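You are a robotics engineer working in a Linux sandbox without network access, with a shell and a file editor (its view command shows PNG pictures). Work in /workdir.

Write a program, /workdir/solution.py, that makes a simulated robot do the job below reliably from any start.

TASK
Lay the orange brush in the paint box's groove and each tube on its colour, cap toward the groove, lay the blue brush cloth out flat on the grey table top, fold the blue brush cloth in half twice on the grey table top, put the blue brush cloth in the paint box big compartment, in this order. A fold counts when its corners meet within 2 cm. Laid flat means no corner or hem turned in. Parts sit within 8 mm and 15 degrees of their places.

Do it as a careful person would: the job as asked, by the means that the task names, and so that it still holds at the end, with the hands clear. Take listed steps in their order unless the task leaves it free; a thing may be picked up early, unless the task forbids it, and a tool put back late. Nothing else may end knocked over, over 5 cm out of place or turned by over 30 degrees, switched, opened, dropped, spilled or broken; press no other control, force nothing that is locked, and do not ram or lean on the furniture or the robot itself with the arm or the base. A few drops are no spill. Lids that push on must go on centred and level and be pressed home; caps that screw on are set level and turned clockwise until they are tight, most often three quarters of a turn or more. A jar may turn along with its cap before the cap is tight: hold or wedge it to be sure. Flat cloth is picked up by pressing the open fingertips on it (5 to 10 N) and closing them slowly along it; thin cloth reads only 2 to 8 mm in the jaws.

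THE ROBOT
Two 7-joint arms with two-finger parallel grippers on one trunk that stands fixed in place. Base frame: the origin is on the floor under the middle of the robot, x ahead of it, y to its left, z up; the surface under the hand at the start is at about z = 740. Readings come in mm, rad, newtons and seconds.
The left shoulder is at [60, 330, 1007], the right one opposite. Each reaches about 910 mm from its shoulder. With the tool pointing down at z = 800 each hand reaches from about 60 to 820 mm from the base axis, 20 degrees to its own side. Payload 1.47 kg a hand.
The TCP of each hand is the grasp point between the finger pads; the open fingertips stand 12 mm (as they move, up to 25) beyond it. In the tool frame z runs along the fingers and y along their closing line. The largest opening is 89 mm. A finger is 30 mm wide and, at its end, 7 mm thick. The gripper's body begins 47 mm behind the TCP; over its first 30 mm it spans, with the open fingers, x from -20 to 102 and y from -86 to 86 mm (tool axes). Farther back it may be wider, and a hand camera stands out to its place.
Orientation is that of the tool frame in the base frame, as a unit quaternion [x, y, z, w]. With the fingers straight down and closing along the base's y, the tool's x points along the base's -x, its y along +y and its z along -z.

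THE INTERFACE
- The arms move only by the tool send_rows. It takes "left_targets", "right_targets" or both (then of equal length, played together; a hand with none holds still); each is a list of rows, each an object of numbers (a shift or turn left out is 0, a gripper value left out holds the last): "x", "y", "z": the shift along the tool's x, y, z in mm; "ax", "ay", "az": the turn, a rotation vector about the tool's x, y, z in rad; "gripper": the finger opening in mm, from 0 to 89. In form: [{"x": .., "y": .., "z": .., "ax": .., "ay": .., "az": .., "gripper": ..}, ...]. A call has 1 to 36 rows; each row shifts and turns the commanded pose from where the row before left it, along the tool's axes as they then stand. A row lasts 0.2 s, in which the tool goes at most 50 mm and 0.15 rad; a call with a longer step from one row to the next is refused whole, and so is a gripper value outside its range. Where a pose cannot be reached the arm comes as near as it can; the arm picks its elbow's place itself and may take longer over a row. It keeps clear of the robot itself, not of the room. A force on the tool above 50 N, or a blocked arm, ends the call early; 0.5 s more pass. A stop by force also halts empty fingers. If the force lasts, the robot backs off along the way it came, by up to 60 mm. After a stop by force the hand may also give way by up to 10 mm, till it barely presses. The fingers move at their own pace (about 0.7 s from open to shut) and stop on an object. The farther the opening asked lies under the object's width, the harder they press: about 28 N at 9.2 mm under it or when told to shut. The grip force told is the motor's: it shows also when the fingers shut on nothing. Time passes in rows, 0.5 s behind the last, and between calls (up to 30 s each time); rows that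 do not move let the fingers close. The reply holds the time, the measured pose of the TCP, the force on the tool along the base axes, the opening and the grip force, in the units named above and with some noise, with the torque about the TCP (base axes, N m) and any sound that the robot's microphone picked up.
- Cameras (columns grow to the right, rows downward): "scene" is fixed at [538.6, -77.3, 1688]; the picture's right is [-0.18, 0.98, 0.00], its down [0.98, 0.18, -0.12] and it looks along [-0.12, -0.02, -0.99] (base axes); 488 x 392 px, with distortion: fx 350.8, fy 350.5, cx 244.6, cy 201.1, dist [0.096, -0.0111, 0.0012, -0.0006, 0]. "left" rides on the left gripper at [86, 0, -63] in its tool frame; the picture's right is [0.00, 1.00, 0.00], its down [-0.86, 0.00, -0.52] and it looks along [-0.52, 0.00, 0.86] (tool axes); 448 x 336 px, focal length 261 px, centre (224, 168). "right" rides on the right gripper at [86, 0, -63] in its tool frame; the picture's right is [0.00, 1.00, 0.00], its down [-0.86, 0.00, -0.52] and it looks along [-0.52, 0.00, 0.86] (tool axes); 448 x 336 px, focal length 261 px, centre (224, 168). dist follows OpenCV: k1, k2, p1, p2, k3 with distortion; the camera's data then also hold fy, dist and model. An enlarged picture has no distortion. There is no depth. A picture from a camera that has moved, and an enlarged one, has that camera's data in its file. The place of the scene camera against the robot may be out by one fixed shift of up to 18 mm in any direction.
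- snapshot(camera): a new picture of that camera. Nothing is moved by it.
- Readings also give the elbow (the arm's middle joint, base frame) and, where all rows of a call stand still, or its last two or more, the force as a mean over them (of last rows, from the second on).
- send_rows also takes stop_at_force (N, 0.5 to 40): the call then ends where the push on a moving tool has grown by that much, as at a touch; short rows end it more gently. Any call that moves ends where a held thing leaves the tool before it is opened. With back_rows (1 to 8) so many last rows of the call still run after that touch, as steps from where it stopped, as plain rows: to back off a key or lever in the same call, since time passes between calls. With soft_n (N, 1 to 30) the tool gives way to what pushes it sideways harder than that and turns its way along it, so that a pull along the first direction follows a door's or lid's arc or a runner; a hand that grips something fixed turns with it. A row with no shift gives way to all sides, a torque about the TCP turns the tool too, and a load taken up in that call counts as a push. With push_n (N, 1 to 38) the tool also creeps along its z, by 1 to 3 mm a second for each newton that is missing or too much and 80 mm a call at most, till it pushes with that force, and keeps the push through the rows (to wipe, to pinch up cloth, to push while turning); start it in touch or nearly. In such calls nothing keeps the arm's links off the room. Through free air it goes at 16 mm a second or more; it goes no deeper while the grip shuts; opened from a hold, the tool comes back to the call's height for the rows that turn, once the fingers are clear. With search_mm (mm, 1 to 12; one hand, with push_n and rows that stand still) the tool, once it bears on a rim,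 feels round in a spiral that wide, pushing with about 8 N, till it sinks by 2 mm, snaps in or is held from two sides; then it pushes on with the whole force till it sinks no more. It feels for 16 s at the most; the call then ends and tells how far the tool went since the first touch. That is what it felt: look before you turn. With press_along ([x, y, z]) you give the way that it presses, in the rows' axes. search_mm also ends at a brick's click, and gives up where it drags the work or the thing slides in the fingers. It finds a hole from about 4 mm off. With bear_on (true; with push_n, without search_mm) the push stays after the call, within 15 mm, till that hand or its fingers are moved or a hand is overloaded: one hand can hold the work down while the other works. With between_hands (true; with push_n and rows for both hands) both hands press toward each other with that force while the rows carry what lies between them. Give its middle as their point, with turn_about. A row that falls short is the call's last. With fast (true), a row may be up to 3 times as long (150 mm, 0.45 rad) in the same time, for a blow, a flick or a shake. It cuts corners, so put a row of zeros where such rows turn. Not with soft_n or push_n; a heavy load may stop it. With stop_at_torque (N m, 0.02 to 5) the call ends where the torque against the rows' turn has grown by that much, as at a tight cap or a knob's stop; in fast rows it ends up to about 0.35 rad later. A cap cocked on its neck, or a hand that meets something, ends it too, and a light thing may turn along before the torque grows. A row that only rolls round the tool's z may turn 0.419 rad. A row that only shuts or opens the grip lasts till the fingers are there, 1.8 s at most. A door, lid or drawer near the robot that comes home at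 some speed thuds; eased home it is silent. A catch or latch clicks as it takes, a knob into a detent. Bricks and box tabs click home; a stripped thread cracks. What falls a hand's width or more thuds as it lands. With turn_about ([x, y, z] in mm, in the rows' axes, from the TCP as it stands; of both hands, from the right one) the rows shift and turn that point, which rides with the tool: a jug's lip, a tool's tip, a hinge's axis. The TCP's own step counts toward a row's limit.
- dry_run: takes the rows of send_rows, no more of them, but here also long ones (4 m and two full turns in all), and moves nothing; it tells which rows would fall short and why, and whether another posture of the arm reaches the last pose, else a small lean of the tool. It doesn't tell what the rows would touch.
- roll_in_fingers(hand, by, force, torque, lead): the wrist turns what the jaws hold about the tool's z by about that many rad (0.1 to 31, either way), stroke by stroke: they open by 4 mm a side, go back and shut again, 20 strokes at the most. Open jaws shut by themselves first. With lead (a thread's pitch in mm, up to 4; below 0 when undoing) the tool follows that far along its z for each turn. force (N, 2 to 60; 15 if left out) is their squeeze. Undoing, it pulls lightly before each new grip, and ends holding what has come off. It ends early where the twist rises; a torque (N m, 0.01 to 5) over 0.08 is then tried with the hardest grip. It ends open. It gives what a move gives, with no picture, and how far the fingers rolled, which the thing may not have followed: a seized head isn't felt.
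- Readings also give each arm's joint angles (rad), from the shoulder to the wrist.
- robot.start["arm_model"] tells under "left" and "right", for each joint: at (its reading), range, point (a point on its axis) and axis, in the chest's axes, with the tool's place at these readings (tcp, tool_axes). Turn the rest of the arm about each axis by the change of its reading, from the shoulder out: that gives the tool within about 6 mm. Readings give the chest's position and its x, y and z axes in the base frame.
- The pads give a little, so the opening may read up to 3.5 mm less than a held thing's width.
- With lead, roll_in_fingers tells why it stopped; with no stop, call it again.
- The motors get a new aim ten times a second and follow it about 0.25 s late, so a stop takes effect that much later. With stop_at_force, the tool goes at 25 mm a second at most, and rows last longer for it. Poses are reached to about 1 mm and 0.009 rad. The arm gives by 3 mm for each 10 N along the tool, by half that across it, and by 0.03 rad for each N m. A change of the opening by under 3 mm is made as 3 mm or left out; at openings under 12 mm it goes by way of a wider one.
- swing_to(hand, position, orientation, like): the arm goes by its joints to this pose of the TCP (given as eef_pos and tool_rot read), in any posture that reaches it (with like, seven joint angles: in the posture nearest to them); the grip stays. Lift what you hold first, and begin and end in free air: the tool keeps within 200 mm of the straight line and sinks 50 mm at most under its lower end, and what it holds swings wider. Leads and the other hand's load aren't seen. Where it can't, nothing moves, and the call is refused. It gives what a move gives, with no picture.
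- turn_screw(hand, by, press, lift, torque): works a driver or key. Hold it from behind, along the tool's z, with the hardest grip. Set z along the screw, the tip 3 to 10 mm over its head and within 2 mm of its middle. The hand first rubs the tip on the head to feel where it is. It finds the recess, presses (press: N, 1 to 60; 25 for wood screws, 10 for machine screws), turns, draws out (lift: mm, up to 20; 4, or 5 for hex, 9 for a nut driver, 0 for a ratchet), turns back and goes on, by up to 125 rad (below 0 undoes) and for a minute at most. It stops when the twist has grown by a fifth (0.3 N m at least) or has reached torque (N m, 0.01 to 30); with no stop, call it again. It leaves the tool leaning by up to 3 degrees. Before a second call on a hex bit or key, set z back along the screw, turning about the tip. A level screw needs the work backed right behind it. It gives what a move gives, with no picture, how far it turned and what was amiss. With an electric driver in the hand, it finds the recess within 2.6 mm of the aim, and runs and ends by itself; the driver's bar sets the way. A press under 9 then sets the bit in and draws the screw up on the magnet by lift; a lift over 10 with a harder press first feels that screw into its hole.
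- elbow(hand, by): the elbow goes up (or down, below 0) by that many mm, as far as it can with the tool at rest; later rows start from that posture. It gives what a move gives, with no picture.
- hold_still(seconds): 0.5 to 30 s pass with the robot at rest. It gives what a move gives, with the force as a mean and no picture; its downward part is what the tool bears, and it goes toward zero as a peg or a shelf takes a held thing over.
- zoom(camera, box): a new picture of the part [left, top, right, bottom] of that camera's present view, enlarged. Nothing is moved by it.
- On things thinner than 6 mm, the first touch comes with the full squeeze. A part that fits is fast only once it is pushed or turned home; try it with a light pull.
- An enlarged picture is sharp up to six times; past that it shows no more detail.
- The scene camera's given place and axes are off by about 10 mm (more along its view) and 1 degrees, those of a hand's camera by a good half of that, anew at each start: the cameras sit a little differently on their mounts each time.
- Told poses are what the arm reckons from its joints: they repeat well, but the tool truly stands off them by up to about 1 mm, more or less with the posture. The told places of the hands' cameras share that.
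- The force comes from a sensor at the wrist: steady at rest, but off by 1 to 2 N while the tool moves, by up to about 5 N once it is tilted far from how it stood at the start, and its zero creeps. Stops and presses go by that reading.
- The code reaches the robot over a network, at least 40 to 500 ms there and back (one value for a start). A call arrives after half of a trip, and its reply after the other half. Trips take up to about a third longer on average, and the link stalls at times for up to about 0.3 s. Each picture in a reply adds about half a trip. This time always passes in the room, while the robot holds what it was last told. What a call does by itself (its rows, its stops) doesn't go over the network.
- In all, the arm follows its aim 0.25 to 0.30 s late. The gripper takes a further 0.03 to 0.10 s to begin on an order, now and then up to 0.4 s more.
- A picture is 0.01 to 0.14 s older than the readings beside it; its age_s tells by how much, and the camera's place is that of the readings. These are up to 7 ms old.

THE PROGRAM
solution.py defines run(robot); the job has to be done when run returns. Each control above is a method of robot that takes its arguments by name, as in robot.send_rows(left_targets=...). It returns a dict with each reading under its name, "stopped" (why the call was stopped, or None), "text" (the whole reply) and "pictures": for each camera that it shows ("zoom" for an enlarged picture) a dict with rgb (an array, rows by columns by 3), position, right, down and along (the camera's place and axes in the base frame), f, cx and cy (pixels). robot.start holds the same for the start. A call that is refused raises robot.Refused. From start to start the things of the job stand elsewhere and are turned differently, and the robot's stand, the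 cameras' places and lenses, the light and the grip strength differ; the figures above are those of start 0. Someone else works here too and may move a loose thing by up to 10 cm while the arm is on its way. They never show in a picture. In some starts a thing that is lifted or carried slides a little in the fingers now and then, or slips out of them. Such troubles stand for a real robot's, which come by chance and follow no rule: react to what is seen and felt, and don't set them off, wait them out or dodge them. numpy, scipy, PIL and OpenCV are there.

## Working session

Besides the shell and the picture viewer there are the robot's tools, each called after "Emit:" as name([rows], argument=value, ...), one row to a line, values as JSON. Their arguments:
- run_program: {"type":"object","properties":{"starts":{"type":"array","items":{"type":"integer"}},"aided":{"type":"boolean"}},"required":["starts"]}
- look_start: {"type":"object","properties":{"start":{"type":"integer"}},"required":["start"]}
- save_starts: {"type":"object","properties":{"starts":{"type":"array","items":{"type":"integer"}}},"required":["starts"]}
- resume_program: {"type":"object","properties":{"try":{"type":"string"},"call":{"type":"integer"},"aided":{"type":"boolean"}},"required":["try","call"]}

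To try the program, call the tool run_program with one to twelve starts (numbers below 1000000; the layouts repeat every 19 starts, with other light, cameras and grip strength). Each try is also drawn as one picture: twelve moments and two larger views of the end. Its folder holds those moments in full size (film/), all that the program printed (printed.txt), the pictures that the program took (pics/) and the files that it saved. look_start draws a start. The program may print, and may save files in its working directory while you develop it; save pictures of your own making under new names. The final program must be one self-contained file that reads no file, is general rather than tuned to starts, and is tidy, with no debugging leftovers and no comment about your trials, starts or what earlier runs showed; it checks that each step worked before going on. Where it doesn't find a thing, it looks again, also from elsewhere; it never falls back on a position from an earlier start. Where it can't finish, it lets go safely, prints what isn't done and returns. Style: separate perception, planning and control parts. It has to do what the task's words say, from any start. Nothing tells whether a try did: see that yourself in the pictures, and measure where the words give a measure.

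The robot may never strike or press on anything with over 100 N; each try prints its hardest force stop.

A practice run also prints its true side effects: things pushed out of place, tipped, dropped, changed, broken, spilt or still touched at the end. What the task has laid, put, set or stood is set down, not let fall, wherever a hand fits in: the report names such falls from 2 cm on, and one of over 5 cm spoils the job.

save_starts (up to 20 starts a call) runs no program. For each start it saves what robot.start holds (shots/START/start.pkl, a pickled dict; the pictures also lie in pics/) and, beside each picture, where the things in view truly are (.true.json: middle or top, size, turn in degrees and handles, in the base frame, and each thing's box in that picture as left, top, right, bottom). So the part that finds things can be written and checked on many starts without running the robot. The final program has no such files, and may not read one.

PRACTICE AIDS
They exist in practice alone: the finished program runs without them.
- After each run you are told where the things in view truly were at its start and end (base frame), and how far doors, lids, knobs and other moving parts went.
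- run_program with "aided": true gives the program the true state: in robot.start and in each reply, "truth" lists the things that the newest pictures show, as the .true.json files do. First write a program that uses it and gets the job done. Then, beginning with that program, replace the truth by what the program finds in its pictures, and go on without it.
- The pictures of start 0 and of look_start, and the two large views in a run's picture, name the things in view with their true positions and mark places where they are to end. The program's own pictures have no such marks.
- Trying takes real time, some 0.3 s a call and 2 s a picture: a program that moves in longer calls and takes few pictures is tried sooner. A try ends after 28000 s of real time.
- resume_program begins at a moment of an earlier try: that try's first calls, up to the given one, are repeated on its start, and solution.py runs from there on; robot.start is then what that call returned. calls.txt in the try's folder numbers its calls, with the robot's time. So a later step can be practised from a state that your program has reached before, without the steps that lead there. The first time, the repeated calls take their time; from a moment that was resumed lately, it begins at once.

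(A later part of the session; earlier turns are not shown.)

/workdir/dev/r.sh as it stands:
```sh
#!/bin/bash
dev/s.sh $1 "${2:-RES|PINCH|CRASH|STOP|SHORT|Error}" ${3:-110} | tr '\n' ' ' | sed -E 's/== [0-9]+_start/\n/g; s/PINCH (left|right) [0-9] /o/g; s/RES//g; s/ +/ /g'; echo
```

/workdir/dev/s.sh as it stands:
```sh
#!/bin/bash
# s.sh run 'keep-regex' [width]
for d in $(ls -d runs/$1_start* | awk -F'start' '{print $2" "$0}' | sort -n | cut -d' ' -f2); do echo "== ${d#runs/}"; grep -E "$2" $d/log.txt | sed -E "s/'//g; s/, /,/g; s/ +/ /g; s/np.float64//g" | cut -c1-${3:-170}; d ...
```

Emit:
run_program(starts=[0,1,2,3,4,5,18,7,8,9,10,12], aided=true)

```text
start 0: the program ran to its end; ended at 262 s after 102 calls; force stops 0; side effects: none; picture: runs/025_start0/film.png
truly, at the start (base frame, mm): white small tube middle [548.0, 146.0, 754.0], turned -90.0 degrees; yellow small tube middle [444.0, 14.0, 754.0], turned 90.0 degrees; red small tube middle [548.0, 15.0, 754.0], turned 90.0 degrees; green small tube middle [444.0, 146.0, 754.0], turned -90.0 degrees; blue small tube middle [496.0, 14.0, 754.0], turned 90.0 degrees; black small tube middle [496.0, 146.0, 754.0], turned -90.0 degrees; blue brush cloth middle [714.0, 22.0, 747.0], its own corners [[559.0, 201.0, 751.0], [513.0, -79.0, 741.0], [867.0, -151.0, 741.0], [907.0, 149.0, 741.0]], 100% lying open; grey table top top [573.0, -370.0, 740.0], turned 90.0 degrees; paint box big compartment top [512.0, 80.0, 746.0], turned -90.0 degrees; canvas key middle [441.0, 319.0, 759.0], turned -180.0 degrees; canvas key middle [389.0, 319.0, 759.0], turned -180.0 degrees; paint box middle [438.0, 80.0, 753.0], turned -90.0 degrees; canvas key middle [493.0, 319.0, 759.0], turned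 -180.0 degrees; canvas key middle [337.0, 319.0, 759.0], turned -180.0 degrees; key rest middle [415.0, 355.0, 748.0], turned -90.0 degrees; canvas key middle [441.0, 399.0, 759.0], turned -180.0 degrees
truly, at the end (base frame, mm): white small tube middle [548.0, 146.0, 754.0], turned -90.0 degrees; yellow small tube middle [444.0, 14.0, 754.0], turned 90.0 degrees; red small tube middle [548.0, 15.0, 754.0], turned 90.0 degrees; green small tube middle [444.0, 146.0, 754.0], turned -90.0 degrees; blue small tube middle [496.0, 14.0, 754.0], turned 90.0 degrees; black small tube middle [496.0, 146.0, 754.0], turned -90.0 degrees; orange brush middle [589.0, 81.0, 752.0], turned -90.0 degrees; blue brush cloth middle [410.0, -262.0, 756.0], its own corners [[416.0, -289.0, 741.0], [368.0, -389.0, 741.0], [522.0, -260.0, 743.0], [518.0, -269.0, 741.0]], 26% lying open; grey table top top [573.0, -370.0, 740.0], turned 90.0 degrees; paint box big compartment top [512.0, 80.0, 746.0], turned -90.0 degrees; long stretcher bar middle [275.0, 660.0, 757.0], turned 90.0 degrees; canvas key middle [337.0, 399.0, 759.0], turned -180.0 degrees; canvas key middle [389.0, 399.0, 759.0], turned -180.0 degrees; canvas key middle [441.0, 399.0, 759.0], turned -180.0 degrees; canvas key middle [493.0, 399.0, 759.0], turned -180.0 degrees; key rest middle [415.0, 355.0, 748.0], turned -90.0 degrees

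start 1: the program ran to its end; ended at 268 s after 98 calls; force stops 0; side effects: none; picture: runs/025_start1/film.png
truly, at the start (base frame, mm): white small tube middle [548.0, 246.0, 754.0], turned -90.0 degrees; yellow small tube middle [444.0, 114.0, 754.0], turned 90.0 degrees; red small tube middle [548.0, 114.0, 754.0], turned 90.0 degrees; green small tube middle [444.0, 246.0, 754.0], turned -90.0 degrees; blue small tube middle [496.0, 114.0, 754.0], turned 90.0 degrees; black small tube middle [496.0, 246.0, 754.0], turned -90.0 degrees; orange brush middle [589.0, 180.0, 752.0], turned -90.0 degrees; blue brush cloth middle [754.0, 210.0, 745.0], its own corners [[567.0, 351.0, 741.0], [580.0, 63.0, 752.0], [932.0, 63.0, 741.0], [928.0, 365.0, 741.0]], 100% lying open; grey table top top [572.0, -270.0, 740.0], turned 90.0 degrees; paint box big compartment top [512.0, 180.0, 746.0], turned -90.0 degrees; canvas key middle [441.0, 419.0, 759.0], turned -180.0 degrees; canvas key middle [493.0, 419.0, 759.0], turned -180.0 degrees; canvas key middle [389.0, 419.0, 759.0], turned -180.0 degrees; key rest middle [415.0, 455.0, 748.0], turned -90.0 degrees; canvas key middle [337.0, 419.0, 759.0], turned -180.0 degrees; canvas key middle [441.0, 499.0, 759.0], turned 180.0 degrees
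truly, at the end (base frame, mm): white small tube middle [548.0, 246.0, 754.0], turned -90.0 degrees; yellow small tube middle [444.0, 114.0, 754.0], turned 90.0 degrees; red small tube middle [548.0, 114.0, 754.0], turned 90.0 degrees; green small tube middle [444.0, 246.0, 754.0], turned -90.0 degrees; blue small tube middle [496.0, 114.0, 754.0], turned 90.0 degrees; black small tube middle [496.0, 246.0, 754.0], turned -90.0 degrees; orange brush middle [589.0, 180.0, 752.0], turned -90.0 degrees; blue brush cloth middle [417.0, -176.0, 756.0], its own corners [[481.0, -326.0, 741.0], [336.0, -303.0, 741.0], [453.0, -190.0, 756.0], [454.0, -211.0, 758.0]], 28% lying open; grey table top top [572.0, -270.0, 740.0], turned 90.0 degrees; paint box big compartment top [512.0, 180.0, 746.0], turned -90.0 degrees; canvas key middle [337.0, 499.0, 759.0], turned 180.0 degrees; canvas key middle [389.0, 499.0, 759.0], turned 180.0 degrees; canvas key middle [441.0, 499.0, 759.0], turned 180.0 degrees; canvas key middle [337.0, 419.0, 759.0], turned -180.0 degrees; canvas key middle [389.0, 419.0, 759.0], turned -180.0 degrees; key rest middle [415.0, 455.0, 748.0], turned -90.0 degrees

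start 2: the program ran to its end; ended at 277 s after 98 calls; force stops 0; side effects: none; picture: runs/025_start2/film.png
truly, at the start (base frame, mm): white small tube middle [548.0, 246.0, 754.0], turned -90.0 degrees; yellow small tube middle [444.0, 114.0, 754.0], turned 90.0 degrees; red small tube middle [548.0, 114.0, 754.0], turned 90.0 degrees; green small tube middle [444.0, 246.0, 754.0], turned -90.0 degrees; blue small tube middle [496.0, 114.0, 754.0], turned 90.0 degrees; black small tube middle [496.0, 246.0, 754.0], turned -90.0 degrees; orange brush middle [589.0, 180.0, 752.0], turned -90.0 degrees; blue brush cloth middle [725.0, 129.0, 746.0], its own corners [[531.0, 264.0, 764.0], [553.0, -23.0, 741.0], [915.0, -2.0, 741.0], [882.0, 299.0, 741.0]], 100% lying open; grey table top top [573.0, -270.0, 740.0], turned 90.0 degrees; paint box big compartment top [512.0, 180.0, 746.0], turned -90.0 degrees; canvas key middle [389.0, 419.0, 759.0], turned -180.0 degrees; canvas key middle [441.0, 419.0, 759.0], turned -180.0 degrees; canvas key middle [337.0, 419.0, 759.0], turned -180.0 degrees; canvas key middle [493.0, 419.0, 759.0], turned -180.0 degrees; key rest middle [415.0, 455.0, 748.0], turned -90.0 degrees; canvas key middle [389.0, 499.0, 759.0], turned 180.0 degrees
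truly, at the end (base frame, mm): white small tube middle [548.0, 246.0, 754.0], turned -90.0 degrees; yellow small tube middle [444.0, 114.0, 754.0], turned 90.0 degrees; red small tube middle [548.0, 114.0, 754.0], turned 90.0 degrees; green small tube middle [444.0, 246.0, 754.0], turned -90.0 degrees; blue small tube middle [496.0, 114.0, 754.0], turned 90.0 degrees; black small tube middle [496.0, 246.0, 754.0], turned -90.0 degrees; orange brush middle [589.0, 180.0, 752.0], turned -90.0 degrees; blue brush cloth middle [385.0, -143.0, 756.0], its own corners [[423.0, -245.0, 749.0], [287.0, -252.0, 741.0], [492.0, -180.0, 743.0], [502.0, -180.0, 741.0]], 32% lying open; grey table top top [573.0, -270.0, 740.0], turned 90.0 degrees; paint box big compartment top [512.0, 180.0, 746.0], turned -90.0 degrees; canvas key middle [337.0, 499.0, 759.0], turned 180.0 degrees; canvas key middle [389.0, 499.0, 759.0], turned 180.0 degrees; canvas key middle [441.0, 499.0, 759.0], turned 180.0 degrees; canvas key middle [337.0, 419.0, 759.0], turned -180.0 degrees; canvas key middle [389.0, 419.0, 759.0], turned -180.0 degrees; key rest middle [415.0, 455.0, 748.0], turned -90.0 degrees

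start 3: the program ran to its end; ended at 276 s after 101 calls; force stops 0; side effects: none; picture: runs/025_start3/film.png
truly, at the start (base frame, mm): white small tube middle [548.0, 296.0, 754.0], turned -90.0 degrees; yellow small tube middle [444.0, 164.0, 754.0], turned 90.0 degrees; red small tube middle [548.0, 164.0, 754.0], turned 90.0 degrees; green small tube middle [444.0, 296.0, 754.0], turned -90.0 degrees; blue small tube middle [496.0, 164.0, 754.0], turned 90.0 degrees; black small tube middle [496.0, 296.0, 754.0], turned -90.0 degrees; orange brush middle [589.0, 230.0, 752.0], turned -90.0 degrees; blue brush cloth middle [763.0, 214.0, 745.0], its own corners [[576.0, 348.0, 747.0], [597.0, 60.0, 741.0], [928.0, 82.0, 741.0], [923.0, 381.0, 741.0]], 99% lying open; grey table top top [573.0, -220.0, 740.0], turned 90.0 degrees; paint box big compartment top [512.0, 230.0, 746.0], turned -90.0 degrees; paint box middle [438.0, 230.0, 753.0], turned -90.0 degrees; canvas key middle [389.0, 469.0, 759.0], turned -180.0 degrees; canvas key middle [337.0, 469.0, 759.0], turned -180.0 degrees; canvas key middle [441.0, 469.0, 759.0], turned -180.0 degrees; canvas key middle [493.0, 469.0, 759.0], turned -180.0 degrees; key rest middle [415.0, 505.0, 748.0], turned -90.0 degrees
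truly, at the end (base frame, mm): white small tube middle [548.0, 296.0, 754.0], turned -90.0 degrees; yellow small tube middle [444.0, 164.0, 754.0], turned 90.0 degrees; red small tube middle [548.0, 164.0, 754.0], turned 90.0 degrees; green small tube middle [444.0, 296.0, 754.0], turned -90.0 degrees; blue small tube middle [496.0, 164.0, 754.0], turned 90.0 degrees; black small tube middle [496.0, 296.0, 754.0], turned -90.0 degrees; orange brush middle [589.0, 230.0, 752.0], turned -90.0 degrees; blue brush cloth middle [401.0, -104.0, 752.0], its own corners [[472.0, -181.0, 741.0], [376.0, -193.0, 761.0], [485.0, -56.0, 759.0], [519.0, -137.0, 747.0]], 27% lying open; grey table top top [573.0, -220.0, 740.0], turned 90.0 degrees; paint box big compartment top [512.0, 230.0, 746.0], turned -90.0 degrees; canvas key middle [337.0, 549.0, 759.0], turned 180.0 degrees; canvas key middle [389.0, 549.0, 759.0], turned 180.0 degrees; canvas key middle [337.0, 469.0, 759.0], turned -180.0 degrees; canvas key middle [389.0, 469.0, 759.0], turned -180.0 degrees; canvas key middle [441.0, 549.0, 759.0], turned 180.0 degrees; key rest middle [415.0, 505.0, 748.0], turned -90.0 degrees

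start 4: the program ran to its end; ended at 256 s after 105 calls; force stops 0; side effects: none; picture: runs/025_start4/film.png
truly, at the start (base frame, mm): white small tube middle [548.0, 246.0, 754.0], turned -90.0 degrees; yellow small tube middle [444.0, 114.0, 754.0], turned 90.0 degrees; red small tube middle [548.0, 115.0, 754.0], turned 90.0 degrees; green small tube middle [444.0, 246.0, 754.0], turned -90.0 degrees; blue small tube middle [496.0, 114.0, 754.0], turned 90.0 degrees; black small tube middle [496.0, 246.0, 754.0], turned -90.0 degrees; blue brush cloth middle [736.0, 174.0, 746.0], its own corners [[571.0, 346.0, 761.0], [543.0, 53.0, 766.0], [896.0, 6.0, 741.0], [926.0, 307.0, 741.0]], 100% lying open; grey table top top [573.0, -270.0, 740.0], turned 90.0 degrees; paint box big compartment top [512.0, 180.0, 746.0], turned -90.0 degrees; canvas key middle [493.0, 419.0, 759.0], turned -180.0 degrees; canvas key middle [441.0, 419.0, 759.0], turned -180.0 degrees; paint box middle [438.0, 180.0, 753.0], turned -90.0 degrees; canvas key middle [493.0, 499.0, 759.0], turned -180.0 degrees; key rest middle [415.0, 455.0, 748.0], turned -90.0 degrees; canvas key middle [441.0, 499.0, 759.0], turned -180.0 degrees; canvas key middle [337.0, 419.0, 759.0], turned -180.0 degrees
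truly, at the end (base frame, mm): white small tube middle [548.0, 246.0, 754.0], turned -90.0 degrees; yellow small tube middle [444.0, 114.0, 754.0], turned 90.0 degrees; red small tube middle [548.0, 115.0, 754.0], turned 90.0 degrees; green small tube middle [444.0, 246.0, 754.0], turned -90.0 degrees; blue small tube middle [496.0, 114.0, 754.0], turned 90.0 degrees; black small tube middle [496.0, 246.0, 754.0], turned -90.0 degrees; orange brush middle [589.0, 181.0, 752.0], turned -90.0 degrees; blue brush cloth middle [382.0, -174.0, 753.0], its own corners [[347.0, -215.0, 741.0], [445.0, -273.0, 741.0], [439.0, -235.0, 741.0], [361.0, -240.0, 743.0]], 31% lying open; grey table top top [573.0, -270.0, 740.0], turned 90.0 degrees; paint box big compartment top [512.0, 180.0, 746.0], turned -90.0 degrees; canvas key middle [337.0, 419.0, 759.0], turned -180.0 degrees; canvas key middle [389.0, 419.0, 759.0], turned -180.0 degrees; key rest middle [415.0, 455.0, 748.0], turned -90.0 degrees; canvas key middle [441.0, 419.0, 759.0], turned -180.0 degrees; canvas key middle [493.0, 419.0, 759.0], turned -180.0 degrees

start 5: the program ran to its end; ended at 240 s after 97 calls; force stops 0; side effects: none; picture: runs/025_start5/film.png
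truly, at the start (base frame, mm): white small tube middle [548.0, 246.0, 754.0], turned -90.0 degrees; yellow small tube middle [444.0, 114.0, 754.0], turned 90.0 degrees; red small tube middle [548.0, 114.0, 754.0], turned 90.0 degrees; green small tube middle [444.0, 246.0, 754.0], turned -90.0 degrees; blue small tube middle [496.0, 114.0, 754.0], turned 90.0 degrees; black small tube middle [496.0, 246.0, 754.0], turned -90.0 degrees; orange brush middle [589.0, 180.0, 752.0], turned -90.0 degrees; blue brush cloth middle [746.0, 185.0, 745.0], its own corners [[542.0, 306.0, 762.0], [589.0, 16.0, 757.0], [943.0, 65.0, 741.0], [894.0, 364.0, 741.0]], 100% lying open; grey table top top [572.0, -270.0, 740.0], turned 90.0 degrees; paint box big compartment top [512.0, 180.0, 746.0], turned -90.0 degrees; canvas key middle [389.0, 419.0, 759.0], turned -180.0 degrees; paint box middle [438.0, 180.0, 753.0], turned -90.0 degrees; canvas key middle [337.0, 419.0, 759.0], turned -180.0 degrees; canvas key middle [441.0, 419.0, 759.0], turned -180.0 degrees; canvas key middle [493.0, 419.0, 759.0], turned -180.0 degrees; key rest middle [415.0, 455.0, 748.0], turned -90.0 degrees
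truly, at the end (base frame, mm): white small tube middle [548.0, 246.0, 754.0], turned -90.0 degrees; yellow small tube middle [444.0, 114.0, 754.0], turned 90.0 degrees; red small tube middle [548.0, 114.0, 754.0], turned 90.0 degrees; green small tube middle [444.0, 246.0, 754.0], turned -90.0 degrees; blue small tube middle [496.0, 114.0, 754.0], turned 90.0 degrees; black small tube middle [496.0, 246.0, 754.0], turned -90.0 degrees; orange brush middle [589.0, 180.0, 752.0], turned -90.0 degrees; blue brush cloth middle [423.0, -163.0, 760.0], its own corners [[399.0, -279.0, 741.0], [349.0, -261.0, 741.0], [450.0, -199.0, 769.0], [476.0, -194.0, 749.0]], 20% lying open; grey table top top [572.0, -270.0, 740.0], turned 90.0 degrees; paint box big compartment top [512.0, 180.0, 746.0], turned -90.0 degrees; canvas key middle [337.0, 499.0, 759.0], turned 180.0 degrees; canvas key middle [389.0, 499.0, 759.0], turned 180.0 degrees; canvas key middle [441.0, 499.0, 759.0], turned 180.0 degrees; canvas key middle [337.0, 419.0, 759.0], turned -180.0 degrees; canvas key middle [389.0, 419.0, 759.0], turned -180.0 degrees; key rest middle [415.0, 455.0, 748.0], turned -90.0 degrees

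start 18: the program ran to its end; ended at 254 s after 96 calls; force stops 0; side effects: none; picture: runs/025_start18/film.png
truly, at the start (base frame, mm): white small tube middle [548.0, 196.0, 754.0], turned -90.0 degrees; yellow small tube middle [444.0, 64.0, 754.0], turned 90.0 degrees; red small tube middle [548.0, 65.0, 754.0], turned 90.0 degrees; green small tube middle [444.0, 196.0, 754.0], turned -90.0 degrees; blue small tube middle [496.0, 64.0, 754.0], turned 90.0 degrees; black small tube middle [496.0, 196.0, 754.0], turned -90.0 degrees; blue brush cloth middle [724.0, 151.0, 747.0], its own corners [[533.0, 292.0, 759.0], [552.0, 1.0, 768.0], [908.0, 12.0, 741.0], [888.0, 314.0, 741.0]], 100% lying open; grey table top top [573.0, -320.0, 740.0], turned 90.0 degrees; paint box big compartment top [512.0, 130.0, 746.0], turned -90.0 degrees; paint box middle [438.0, 130.0, 753.0], turned -90.0 degrees; canvas key middle [441.0, 369.0, 759.0], turned -180.0 degrees; canvas key middle [389.0, 369.0, 759.0], turned -180.0 degrees; canvas key middle [493.0, 369.0, 759.0], turned -180.0 degrees; canvas key middle [337.0, 369.0, 759.0], turned -180.0 degrees; key rest middle [415.0, 405.0, 748.0], turned -90.0 degrees; canvas key middle [441.0, 449.0, 759.0], turned -180.0 degrees
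truly, at the end (base frame, mm): white small tube middle [548.0, 196.0, 754.0], turned -90.0 degrees; yellow small tube middle [444.0, 64.0, 754.0], turned 90.0 degrees; red small tube middle [548.0, 65.0, 754.0], turned 90.0 degrees; green small tube middle [444.0, 196.0, 754.0], turned -90.0 degrees; blue small tube middle [496.0, 64.0, 754.0], turned 90.0 degrees; black small tube middle [496.0, 196.0, 754.0], turned -90.0 degrees; orange brush middle [589.0, 131.0, 752.0], turned -90.0 degrees; blue brush cloth middle [378.0, -196.0, 753.0], its own corners [[294.0, -269.0, 741.0], [387.0, -324.0, 741.0], [494.0, -233.0, 742.0], [488.0, -236.0, 741.0]], 34% lying open; grey table top top [573.0, -320.0, 740.0], turned 90.0 degrees; paint box big compartment top [512.0, 130.0, 746.0], turned -90.0 degrees; canvas key middle [337.0, 449.0, 759.0], turned -180.0 degrees; canvas key middle [389.0, 449.0, 759.0], turned -180.0 degrees; canvas key middle [441.0, 449.0, 759.0], turned -180.0 degrees; long stretcher bar middle [275.0, 710.0, 757.0], turned 90.0 degrees; canvas key middle [337.0, 369.0, 759.0], turned -180.0 degrees; key rest middle [415.0, 405.0, 748.0], turned -90.0 degrees

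start 7: the program ran to its end; ended at 239 s after 97 calls; force stops 0; side effects: none; picture: runs/025_start7/film.png
truly, at the start (base frame, mm): white small tube middle [548.0, 246.0, 754.0], turned -90.0 degrees; yellow small tube middle [444.0, 114.0, 754.0], turned 90.0 degrees; red small tube middle [548.0, 114.0, 754.0], turned 90.0 degrees; green small tube middle [444.0, 246.0, 754.0], turned -90.0 degrees; blue small tube middle [496.0, 114.0, 754.0], turned 90.0 degrees; black small tube middle [496.0, 246.0, 754.0], turned -90.0 degrees; orange brush middle [589.0, 180.0, 752.0], turned -90.0 degrees; blue brush cloth middle [762.0, 202.0, 745.0], its own corners [[553.0, 308.0, 766.0], [617.0, 20.0, 754.0], [949.0, 104.0, 762.0], [902.0, 383.0, 741.0]], 98% lying open; grey table top top [572.0, -270.0, 740.0], turned 90.0 degrees; paint box big compartment top [512.0, 180.0, 746.0], turned -90.0 degrees; paint box middle [438.0, 180.0, 753.0], turned -90.0 degrees; canvas key middle [389.0, 419.0, 759.0], turned -180.0 degrees; canvas key middle [441.0, 419.0, 759.0], turned -180.0 degrees; canvas key middle [337.0, 419.0, 759.0], turned -180.0 degrees; canvas key middle [493.0, 419.0, 759.0], turned -180.0 degrees; key rest middle [415.0, 455.0, 748.0], turned -90.0 degrees
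truly, at the end (base frame, mm): white small tube middle [548.0, 246.0, 754.0], turned -90.0 degrees; yellow small tube middle [444.0, 114.0, 754.0], turned 90.0 degrees; red small tube middle [548.0, 114.0, 754.0], turned 90.0 degrees; green small tube middle [444.0, 246.0, 754.0], turned -90.0 degrees; blue small tube middle [496.0, 114.0, 754.0], turned 90.0 degrees; black small tube middle [496.0, 246.0, 754.0], turned -90.0 degrees; orange brush middle [589.0, 180.0, 752.0], turned -90.0 degrees; blue brush cloth middle [405.0, -147.0, 755.0], its own corners [[385.0, -258.0, 741.0], [355.0, -279.0, 744.0], [517.0, -152.0, 745.0], [519.0, -158.0, 745.0]], 30% lying open; grey table top top [572.0, -270.0, 740.0], turned 90.0 degrees; paint box big compartment top [512.0, 180.0, 746.0], turned -90.0 degrees; canvas key middle [337.0, 499.0, 759.0], turned 180.0 degrees; canvas key middle [389.0, 499.0, 759.0], turned 180.0 degrees; canvas key middle [441.0, 499.0, 759.0], turned 180.0 degrees; canvas key middle [337.0, 419.0, 759.0], turned -180.0 degrees; canvas key middle [389.0, 419.0, 759.0], turned -180.0 degrees; key rest middle [415.0, 455.0, 748.0], turned -90.0 degrees

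start 8: the program ran to its end; ended at 224 s after 95 calls; force stops 0; side effects: none; picture: runs/025_start8/film.png
truly, at the start (base frame, mm): white small tube middle [548.0, 296.0, 754.0], turned -90.0 degrees; yellow small tube middle [444.0, 164.0, 754.0], turned 90.0 degrees; red small tube middle [548.0, 165.0, 754.0], turned 90.0 degrees; green small tube middle [444.0, 296.0, 754.0], turned -90.0 degrees; blue small tube middle [496.0, 164.0, 754.0], turned 90.0 degrees; black small tube middle [496.0, 296.0, 754.0], turned -90.0 degrees; orange brush middle [589.0, 231.0, 752.0], turned -90.0 degrees; blue brush cloth middle [721.0, 164.0, 746.0], its own corners [[532.0, 304.0, 771.0], [544.0, 17.0, 741.0], [907.0, 26.0, 741.0], [884.0, 328.0, 741.0]], 100% lying open; grey table top top [573.0, -220.0, 740.0], turned 90.0 degrees; paint box big compartment top [512.0, 230.0, 746.0], turned -90.0 degrees; canvas key middle [493.0, 469.0, 759.0], turned -180.0 degrees; canvas key middle [441.0, 469.0, 759.0], turned -180.0 degrees; canvas key middle [389.0, 469.0, 759.0], turned -180.0 degrees; canvas key middle [493.0, 549.0, 759.0], turned -180.0 degrees; key rest middle [415.0, 505.0, 748.0], turned -90.0 degrees; canvas key middle [441.0, 549.0, 759.0], turned -180.0 degrees
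truly, at the end (base frame, mm): white small tube middle [548.0, 296.0, 754.0], turned -90.0 degrees; yellow small tube middle [444.0, 164.0, 754.0], turned 90.0 degrees; red small tube middle [548.0, 165.0, 754.0], turned 90.0 degrees; green small tube middle [444.0, 296.0, 754.0], turned -90.0 degrees; blue small tube middle [496.0, 164.0, 754.0], turned 90.0 degrees; black small tube middle [496.0, 296.0, 754.0], turned -90.0 degrees; orange brush middle [589.0, 231.0, 752.0], turned -90.0 degrees; blue brush cloth middle [414.0, -101.0, 759.0], its own corners [[352.0, -142.0, 741.0], [330.0, -180.0, 741.0], [440.0, -140.0, 769.0], [444.0, -137.0, 768.0]], 18% lying open; grey table top top [573.0, -220.0, 740.0], turned 90.0 degrees; paint box big compartment top [512.0, 230.0, 746.0], turned -90.0 degrees; canvas key middle [337.0, 549.0, 759.0], turned -180.0 degrees; canvas key middle [389.0, 549.0, 759.0], turned -180.0 degrees; canvas key middle [337.0, 469.0, 759.0], turned -180.0 degrees; canvas key middle [389.0, 469.0, 759.0], turned -180.0 degrees; canvas key middle [441.0, 549.0, 759.0], turned -180.0 degrees; key rest middle [415.0, 505.0, 748.0], turned -90.0 degrees

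start 9: the program ran to its end; ended at 270 s after 97 calls; force stops 0; side effects: none; picture: runs/025_start9/film.png
truly, at the start (base frame, mm): white small tube middle [548.0, 246.0, 754.0], turned -90.0 degrees; yellow small tube middle [444.0, 114.0, 754.0], turned 90.0 degrees; red small tube middle [548.0, 114.0, 754.0], turned 90.0 degrees; green small tube middle [444.0, 246.0, 754.0], turned -90.0 degrees; blue small tube middle [496.0, 114.0, 754.0], turned 90.0 degrees; black small tube middle [496.0, 246.0, 754.0], turned -90.0 degrees; blue brush cloth middle [726.0, 150.0, 746.0], its own corners [[528.0, 278.0, 756.0], [560.0, -7.0, 741.0], [920.0, 25.0, 741.0], [879.0, 324.0, 741.0]], 100% lying open; grey table top top [573.0, -270.0, 740.0], turned 90.0 degrees; paint box big compartment top [512.0, 180.0, 746.0], turned -90.0 degrees; canvas key middle [493.0, 419.0, 759.0], turned -180.0 degrees; canvas key middle [441.0, 419.0, 759.0], turned -180.0 degrees; paint box middle [438.0, 180.0, 753.0], turned -90.0 degrees; canvas key middle [389.0, 419.0, 759.0], turned -180.0 degrees; key rest middle [415.0, 455.0, 748.0], turned -90.0 degrees; canvas key middle [493.0, 499.0, 759.0], turned 180.0 degrees; canvas key middle [441.0, 499.0, 759.0], turned 180.0 degrees
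truly, at the end (base frame, mm): white small tube middle [548.0, 246.0, 754.0], turned -90.0 degrees; yellow small tube middle [444.0, 114.0, 754.0], turned 90.0 degrees; red small tube middle [548.0, 114.0, 754.0], turned 90.0 degrees; green small tube middle [444.0, 246.0, 754.0], turned -90.0 degrees; blue small tube middle [496.0, 114.0, 754.0], turned 90.0 degrees; black small tube middle [496.0, 246.0, 754.0], turned -90.0 degrees; orange brush middle [589.0, 180.0, 752.0], turned -90.0 degrees; blue brush cloth middle [418.0, -162.0, 756.0], its own corners [[508.0, -196.0, 741.0], [487.0, -206.0, 741.0], [453.0, -197.0, 762.0], [491.0, -178.0, 741.0]], 23% lying open; grey table top top [573.0, -270.0, 740.0], turned 90.0 degrees; paint box big compartment top [512.0, 180.0, 746.0], turned -90.0 degrees; canvas key middle [337.0, 499.0, 759.0], turned 180.0 degrees; canvas key middle [389.0, 499.0, 759.0], turned 180.0 degrees; canvas key middle [441.0, 499.0, 759.0], turned 180.0 degrees; canvas key middle [337.0, 419.0, 759.0], turned -180.0 degrees; canvas key middle [389.0, 419.0, 759.0], turned -180.0 degrees; key rest middle [415.0, 455.0, 748.0], turned -90.0 degrees

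start 10: the program ran to its end; ended at 246 s after 96 calls; force stops 0; side effects: none; picture: runs/025_start10/film.png
truly, at the start (base frame, mm): white small tube middle [548.0, 246.0, 754.0], turned -90.0 degrees; yellow small tube middle [444.0, 114.0, 754.0], turned 90.0 degrees; red small tube middle [548.0, 115.0, 754.0], turned 90.0 degrees; green small tube middle [444.0, 246.0, 754.0], turned -90.0 degrees; blue small tube middle [496.0, 114.0, 754.0], turned 90.0 degrees; black small tube middle [496.0, 246.0, 754.0], turned -90.0 degrees; orange brush middle [589.0, 181.0, 752.0], turned -90.0 degrees; blue brush cloth middle [764.0, 137.0, 744.0], its own corners [[617.0, 311.0, 760.0], [573.0, 25.0, 748.0], [930.0, -21.0, 741.0], [922.0, 274.0, 741.0]], 94% lying open; grey table top top [573.0, -270.0, 740.0], turned 90.0 degrees; paint box big compartment top [512.0, 180.0, 746.0], turned -90.0 degrees; canvas key middle [493.0, 419.0, 759.0], turned -180.0 degrees; canvas key middle [493.0, 499.0, 759.0], turned -180.0 degrees; canvas key middle [389.0, 419.0, 759.0], turned -180.0 degrees; key rest middle [415.0, 455.0, 748.0], turned -90.0 degrees; paint box middle [438.0, 180.0, 753.0], turned -90.0 degrees; canvas key middle [337.0, 419.0, 759.0], turned -180.0 degrees
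truly, at the end (base frame, mm): white small tube middle [548.0, 246.0, 754.0], turned -90.0 degrees; yellow small tube middle [444.0, 114.0, 754.0], turned 90.0 degrees; red small tube middle [548.0, 115.0, 754.0], turned 90.0 degrees; green small tube middle [444.0, 246.0, 754.0], turned -90.0 degrees; blue small tube middle [496.0, 114.0, 754.0], turned 90.0 degrees; black small tube middle [496.0, 246.0, 754.0], turned -90.0 degrees; orange brush middle [589.0, 181.0, 752.0], turned -90.0 degrees; blue brush cloth middle [399.0, -140.0, 759.0], its own corners [[492.0, -172.0, 760.0], [395.0, -252.0, 741.0], [485.0, -191.0, 769.0], [455.0, -179.0, 763.0]], 28% lying open; grey table top top [573.0, -270.0, 740.0], turned 90.0 degrees; paint box big compartment top [512.0, 180.0, 746.0], turned -90.0 degrees; canvas key middle [337.0, 499.0, 759.0], turned -180.0 degrees; canvas key middle [337.0, 419.0, 759.0], turned -180.0 degrees; canvas key middle [389.0, 419.0, 759.0], turned -180.0 degrees; key rest middle [415.0, 455.0, 748.0], turned -90.0 degrees; canvas key middle [441.0, 419.0, 759.0], turned -180.0 degrees; canvas key middle [493.0, 419.0, 759.0], turned -180.0 degrees

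start 12: the program ran to its end; ended at 262 s after 97 calls; force stops 0; side effects: none; picture: runs/025_start12/film.png
truly, at the start (base frame, mm): white small tube middle [548.0, 246.0, 754.0], turned -90.0 degrees; yellow small tube middle [444.0, 114.0, 754.0], turned 90.0 degrees; red small tube middle [548.0, 115.0, 754.0], turned 90.0 degrees; green small tube middle [444.0, 246.0, 754.0], turned -90.0 degrees; blue small tube middle [496.0, 114.0, 754.0], turned 90.0 degrees; black small tube middle [496.0, 246.0, 754.0], turned -90.0 degrees; blue brush cloth middle [730.0, 127.0, 746.0], its own corners [[560.0, 292.0, 754.0], [538.0, 4.0, 741.0], [897.0, -32.0, 741.0], [912.0, 270.0, 741.0]], 100% lying open; grey table top top [573.0, -270.0, 740.0], turned 90.0 degrees; paint box big compartment top [512.0, 180.0, 746.0], turned -90.0 degrees; canvas key middle [389.0, 419.0, 759.0], turned -180.0 degrees; canvas key middle [337.0, 419.0, 759.0], turned -180.0 degrees; paint box middle [438.0, 180.0, 753.0], turned -90.0 degrees; canvas key middle [441.0, 419.0, 759.0], turned -180.0 degrees; canvas key middle [493.0, 419.0, 759.0], turned -180.0 degrees; key rest middle [415.0, 455.0, 748.0], turned -90.0 degrees; canvas key middle [389.0, 499.0, 759.0], turned -180.0 degrees
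truly, at the end (base frame, mm): white small tube middle [548.0, 246.0, 754.0], turned -90.0 degrees; yellow small tube middle [444.0, 114.0, 754.0], turned 90.0 degrees; red small tube middle [548.0, 115.0, 754.0], turned 90.0 degrees; green small tube middle [444.0, 246.0, 754.0], turned -90.0 degrees; blue small tube middle [496.0, 114.0, 754.0], turned 90.0 degrees; black small tube middle [496.0, 246.0, 754.0], turned -90.0 degrees; orange brush middle [589.0, 181.0, 752.0], turned -90.0 degrees; blue brush cloth middle [410.0, -148.0, 745.0], its own corners [[473.0, -250.0, 749.0], [461.0, -251.0, 754.0], [511.0, -178.0, 743.0], [485.0, -224.0, 741.0]], 31% lying open; grey table top top [573.0, -270.0, 740.0], turned 90.0 degrees; paint box big compartment top [512.0, 180.0, 746.0], turned -90.0 degrees; canvas key middle [337.0, 499.0, 759.0], turned -180.0 degrees; canvas key middle [389.0, 499.0, 759.0], turned -180.0 degrees; canvas key middle [441.0, 499.0, 759.0], turned -180.0 degrees; canvas key middle [337.0, 419.0, 759.0], turned -180.0 degrees; canvas key middle [389.0, 419.0, 759.0], turned -180.0 degrees; key rest middle [415.0, 455.0, 748.0], turned -90.0 degrees
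```

```bash
cd /workdir && dev/r.sh 025
```

```text
0 o2.4 o2.4 SHORT right hand out of reach,approached as far as the arm can: row 26 (row 26: joint 4 at its end (1 is at t SHORT right hand out of reach,approached as far as the arm can: row 1 (row 1: joint 4 at its end (1 is at the SHORT right hand out of reach,approached as far as the arm can: row 1 (row 1: the arm cant take that pose fro f1 (22,44,7) -3,-6,2 -2,-6,1 len [303,178,311,177] STOP stopped in row 26 (left hand): the arm was blocked (arm near the other arm); the commanded pose is now t SHORT left hand out of reach,approached as far as the arm can: row 3 (row 3: the arm would meet the other arm SHORT left hand out of reach,approached as far as the arm can: row 2 (row 2: the arm would meet the other arm SHORT left hand out of reach,approached as far as the arm can: row 1 (row 1: the arm would meet the other arm o2.4 o2.4 f2 (20,50,9,0) -95,26,0 -116,-73,0 1,0,2 max 138 len [200,122,153,174] o2.8 c (one,35,50,10) -102,-20,0 -150,-120,0 4,9,2 max 201 len [219,223,129,155] 
1 o2.6 o2.6 f1 (22,44,7) -3,-3,2 2,-2,2 len [306,185,308,177] SHORT left hand out of reach,approached as far as the arm can: row 25 (row 25: the arm would meet the other a SHORT left hand out of reach,approached as far as the arm can: row 1 (row 1: the arm would meet the other arm SHORT right hand out of reach,approached as far as the arm can: row 1 (row 1: the arm would meet the other ar SHORT left hand out of reach,approached as far as the arm can: row 1 (row 1: the arm would meet the other arm SHORT left hand out of reach,approached as far as the arm can: row 1 (row 1: the arm would meet the other arm o2.6 o2.9 f2 (20,50,9,0) -13,-47,0 -124,-76,0 9,1,2 max 154 len [151,154,199,166] o2.6 c (along,18,50,10) 27,-115,-17 -118,-92,-17 -1,21,-2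 max 163 len [212,151,239,111] 
2 o2.5 o2.5 f1 (22,44,7) -2,-4,2 2,-3,2 len [304,185,309,176] SHORT left hand out of reach,approached as far as the arm can: row 25 (row 25: the arm would meet the other a SHORT left hand out of reach,approached as far as the arm can: row 1 (row 1: the arm would meet the other arm SHORT left hand out of reach,approached as far as the arm can: row 1 (row 1: the arm would meet the other arm SHORT left hand out of reach,approached as far as the arm can: row 1 (row 1: the arm would meet the other arm o2.5 o3.1 f2 (20,50,9,0) -60,-27,0 -91,-70,0 8,-1,2 max 121 len [148,214,136,178] o7.6 o2.5 c (two,35,50,10) -79,-65,8 -215,-72,0 -10,0,2 max 227 len [185,226,113,171] 
3 o2.3 o2.3 f1 (22,44,7) -3,-2,2 1,-1,2 len [304,185,308,176] SHORT left hand out of reach,approached as far as the arm can: row 25 (row 25: the arm would meet the other a SHORT right hand out of reach,approached as far as the arm can: row 25 (row 25: the arm would meet the other STOP stopped in row 3 (left hand): the arm was blocked (arm near the other arm); the commanded pose is now th SHORT left hand out of reach,approached as far as the arm can: row 2 (row 2: the arm would meet the other arm SHORT right hand out of reach,approached as far as the arm can: row 2 (row 2: the arm would meet the other ar SHORT left hand out of reach,approached as far as the arm can: row 3 (row 3: the arm would meet the other arm SHORT left hand out of reach,approached as far as the arm can: row 1 (row 1: the arm would meet the other arm SHORT right hand out of reach,approached as far as the arm can: row 1 (row 1: the arm would meet the other ar SHORT left hand out of reach,approached as far as the arm can: row 2 (row 2: joint 1 at its end (1 is at the o2.3 o2.3 f2 (20,50,9,0) -100,29,0 -95,-102,0 23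,-1,0 max 155 len [178,174,146,281] o3.4 c (along,18,70,10) -47,-44,-6 -143,-56,14 -34,81,12 max 175 len [193,188,101,150] 
4 o2.4 o2.4 f1 (18,50,7) -4,-3,2 3,-2,2 len [303,185,308,175] STOP stopped in row 27 (left hand): the arm was blocked (arm near the other arm); the commanded pose is now t SHORT left hand out of reach,approached as far as the arm can: row 27 (row 27: joint 1 at its end (1 is at th SHORT right hand out of reach,approached as far as the arm can: row 27 (row 27: the arm would meet the other STOP stopped in row 2 (left hand): the arm was blocked (arm near the other arm); the commanded pose is now th SHORT left hand out of reach,approached as far as the arm can: row 2 (row 2: joint 1 at its end (1 is at the SHORT left hand out of reach,approached as far as the arm can: row 3 (row 3: the arm would meet the other arm SHORT left hand out of reach,approached as far as the arm can: row 1 (row 1: the arm would meet the other arm SHORT right hand out of reach,approached as far as the arm can: row 1 (row 1: the arm would meet the other ar STOP stopped in row 2 (left hand): the held thing left the tool; the commanded pose is now the measured one o0.0 o1.5 f2 (20,44,12,0) -29,24,-2 78,-112,-2 56,-68,10 max 173 len [132,221,195,158] o5.2 c (one,45,70,10) -14,25,-2 84,-33,-2 78,5,-2 max 114 len [155,149,111,203] 
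5 o2.3 o2.3 f1 (18,50,7) -5,-3,2 2,-1,2 len [303,184,307,177] SHORT left hand out of reach,approached as far as the arm can: row 26 (row 26: the arm would meet the other a STOP stopped in row 1 (left hand): the arm was blocked (arm near the other arm); the commanded pose is now th SHORT left hand out of reach,approached as far as the arm can: row 1 (row 1: the arm would meet the other arm SHORT right hand out of reach,approached as far as the arm can: row 1 (row 1: the arm would meet the other ar SHORT left hand out of reach,approached as far as the arm can: row 1 (row 1: the arm would meet the other arm SHORT left hand out of reach,approached as far as the arm can: row 1 (row 1: the arm would meet the other arm o2.3 o2.3 f2 (20,44,12,0) -109,-1,0 -151,-78,0 -10,-4,1 max 170 len [209,168,153,169] o4.9 c (along,18,60,15) -77,-85,-8 -127,-67,-8 -26,-5,20 max 144 len [258,57,161,133] 
7 o2.3 o2.9 f1 (18,50,7) -4,-4,2 2,1,1 len [305,182,306,174] SHORT left hand out of reach,approached as far as the arm can: row 25 (row 25: the arm would meet the other a STOP stopped in row 1 (left hand): the arm was blocked (arm near the other arm); the commanded pose is now th SHORT left hand out of reach,approached as far as the arm can: row 1 (row 1: the arm would meet the other arm SHORT right hand out of reach,approached as far as the arm can: row 1 (row 1: the arm would meet the other ar SHORT left hand out of reach,approached as far as the arm can: row 1 (row 1: the arm would meet the other arm SHORT left hand out of reach,approached as far as the arm can: row 1 (row 1: the arm would meet the other arm o2.3 o3.9 f2 (26,50,9,0) -130,1,0 -144,-75,0 -12,-5,1 max 162 len [211,162,151,180] o4.7 c (one,30,50,15) -134,-100,-4 -164,-121,-1 -2,6,0 max 206 len [220,217,114,164] 
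8 SHORT right hand out of reach,approached as far as the arm can: row 19 (row 19: the arm would meet the other SHORT right hand out of reach,approached as far as the arm can: row 1 (row 1: the arm would meet the other ar SHORT right hand out of reach,approached as far as the arm can: row 5 (row 5: the arm would meet the other ar o2.4 o2.4 f1 (26,48,7) -3,-4,2 2,-2,2 len [305,185,308,177] SHORT left hand out of reach,approached as far as the arm can: row 3 (row 3: joint 1 at its end (1 is at the o2.4 o2.4 f2 (20,60,9,0) -142,8,0 -129,-82,0 8,-6,2 max 157 len [239,178,144,152] o3.3 c (along,10,60,10) -92,-5,-27 -114,-43,-27 -4,-3,1 max 125 len [232,62,192,94] 
9 o2.5 o2.5 f1 (26,48,7) -6,-2,2 4,1,1 len [305,184,305,179] SHORT left hand out of reach,approached as far as the arm can: row 25 (row 25: the arm would meet the other a SHORT left hand out of reach,approached as far as the arm can: row 1 (row 1: the arm would meet the other arm SHORT right hand out of reach,approached as far as the arm can: row 1 (row 1: the arm would meet the other ar SHORT left hand out of reach,approached as far as the arm can: row 3 (row 3: the arm would meet the other arm SHORT left hand out of reach,approached as far as the arm can: row 1 (row 1: the arm would meet the other arm SHORT right hand out of reach,approached as far as the arm can: row 2 (row 2: the arm would meet the other ar o6.8 o4.0 f2 (20,60,9,0) 16,-4,1 3,-10,3 9,-8,5 max 17 len [153,182,157,183] o2.5 c (along,28,60,10) 17,-18,0 -4,-28,0 -38,-19,21 max 59 len [147,164,123,151] 
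10 o2.2 o3.0 f1 (26,48,7) -5,-2,2 1,0,2 len [304,185,304,175] SHORT left hand out of reach,approached as far as the arm can: row 27 (row 27: the arm would meet the other a SHORT left hand out of reach,approached as far as the arm can: row 1 (row 1: joint 1 at its end (1 is at the SHORT left hand out of reach,approached as far as the arm can: row 1 (row 1: the arm would meet the other arm SHORT left hand out of reach,approached as far as the arm can: row 1 (row 1: joint 1 at its end (1 is at the o2.2 o4.1 f2 (26,50,12,0.05) -16,-40,0 -114,-73,0 11,1,1 max 145 len [149,185,182,179] o11.8 c (one,25,60,10) 37,7,-3 -60,-73,-22 30,-12,6 max 127 len [147,189,126,183] 
12 o2.6 o2.6 f1 (26,48,7) -4,-2,2 2,2,1 len [300,183,303,178] SHORT left hand out of reach,approached as far as the arm can: row 25 (row 25: the arm would meet the other a SHORT left hand out of reach,approached as far as the arm can: row 1 (row 1: the arm would meet the other arm SHORT left hand out of reach,approached as far as the arm can: row 2 (row 2: the arm would meet the other arm SHORT left hand out of reach,approached as far as the arm can: row 1 (row 1: the arm would meet the other arm SHORT right hand out of reach,approached as far as the arm can: row 1 (row 1: the arm would meet the other ar o3.8 o3.5 f2 (26,50,12,0.05) 11,-11,2 3,-11,3 -4,-6,5 max 16 len [153,189,153,180] o13.1 o6.1 c (two,25,60,10) -12,-26,8 -24,-27,13 26,46,2 max 89 len [151,168,203,171] 
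18 o2.4 o2.4 f1 (18,50,7) -3,-4,2 1,-4,2 len [305,185,310,177] SHORT left hand out of reach,approached as far as the arm can: row 25 (row 25: the arm would meet the other a SHORT left hand out of reach,approached as far as the arm can: row 1 (row 1: joint 1 at its end (1 is at the SHORT right hand out of reach,approached as far as the arm can: row 1 (row 1: the arm would meet the other ar SHORT left hand out of reach,approached as far as the arm can: row 1 (row 1: the arm would meet the other arm SHORT left hand out of reach,approached as far as the arm can: row 1 (row 1: joint 1 at its end (1 is at the SHORT right hand out of reach,approached as far as the arm can: row 1 (row 1: the arm would meet the other ar o2.4 o2.4 f2 (26,50,9,0) -145,43,0 -58,-72,0 12,-1,1 max 163 len [162,173,244,177] o7.3 o3.3 c (two,42,60,12) -194,-33,0 -101,-88,0 6,3,1 max 203 len [161,164,227,208] 
```

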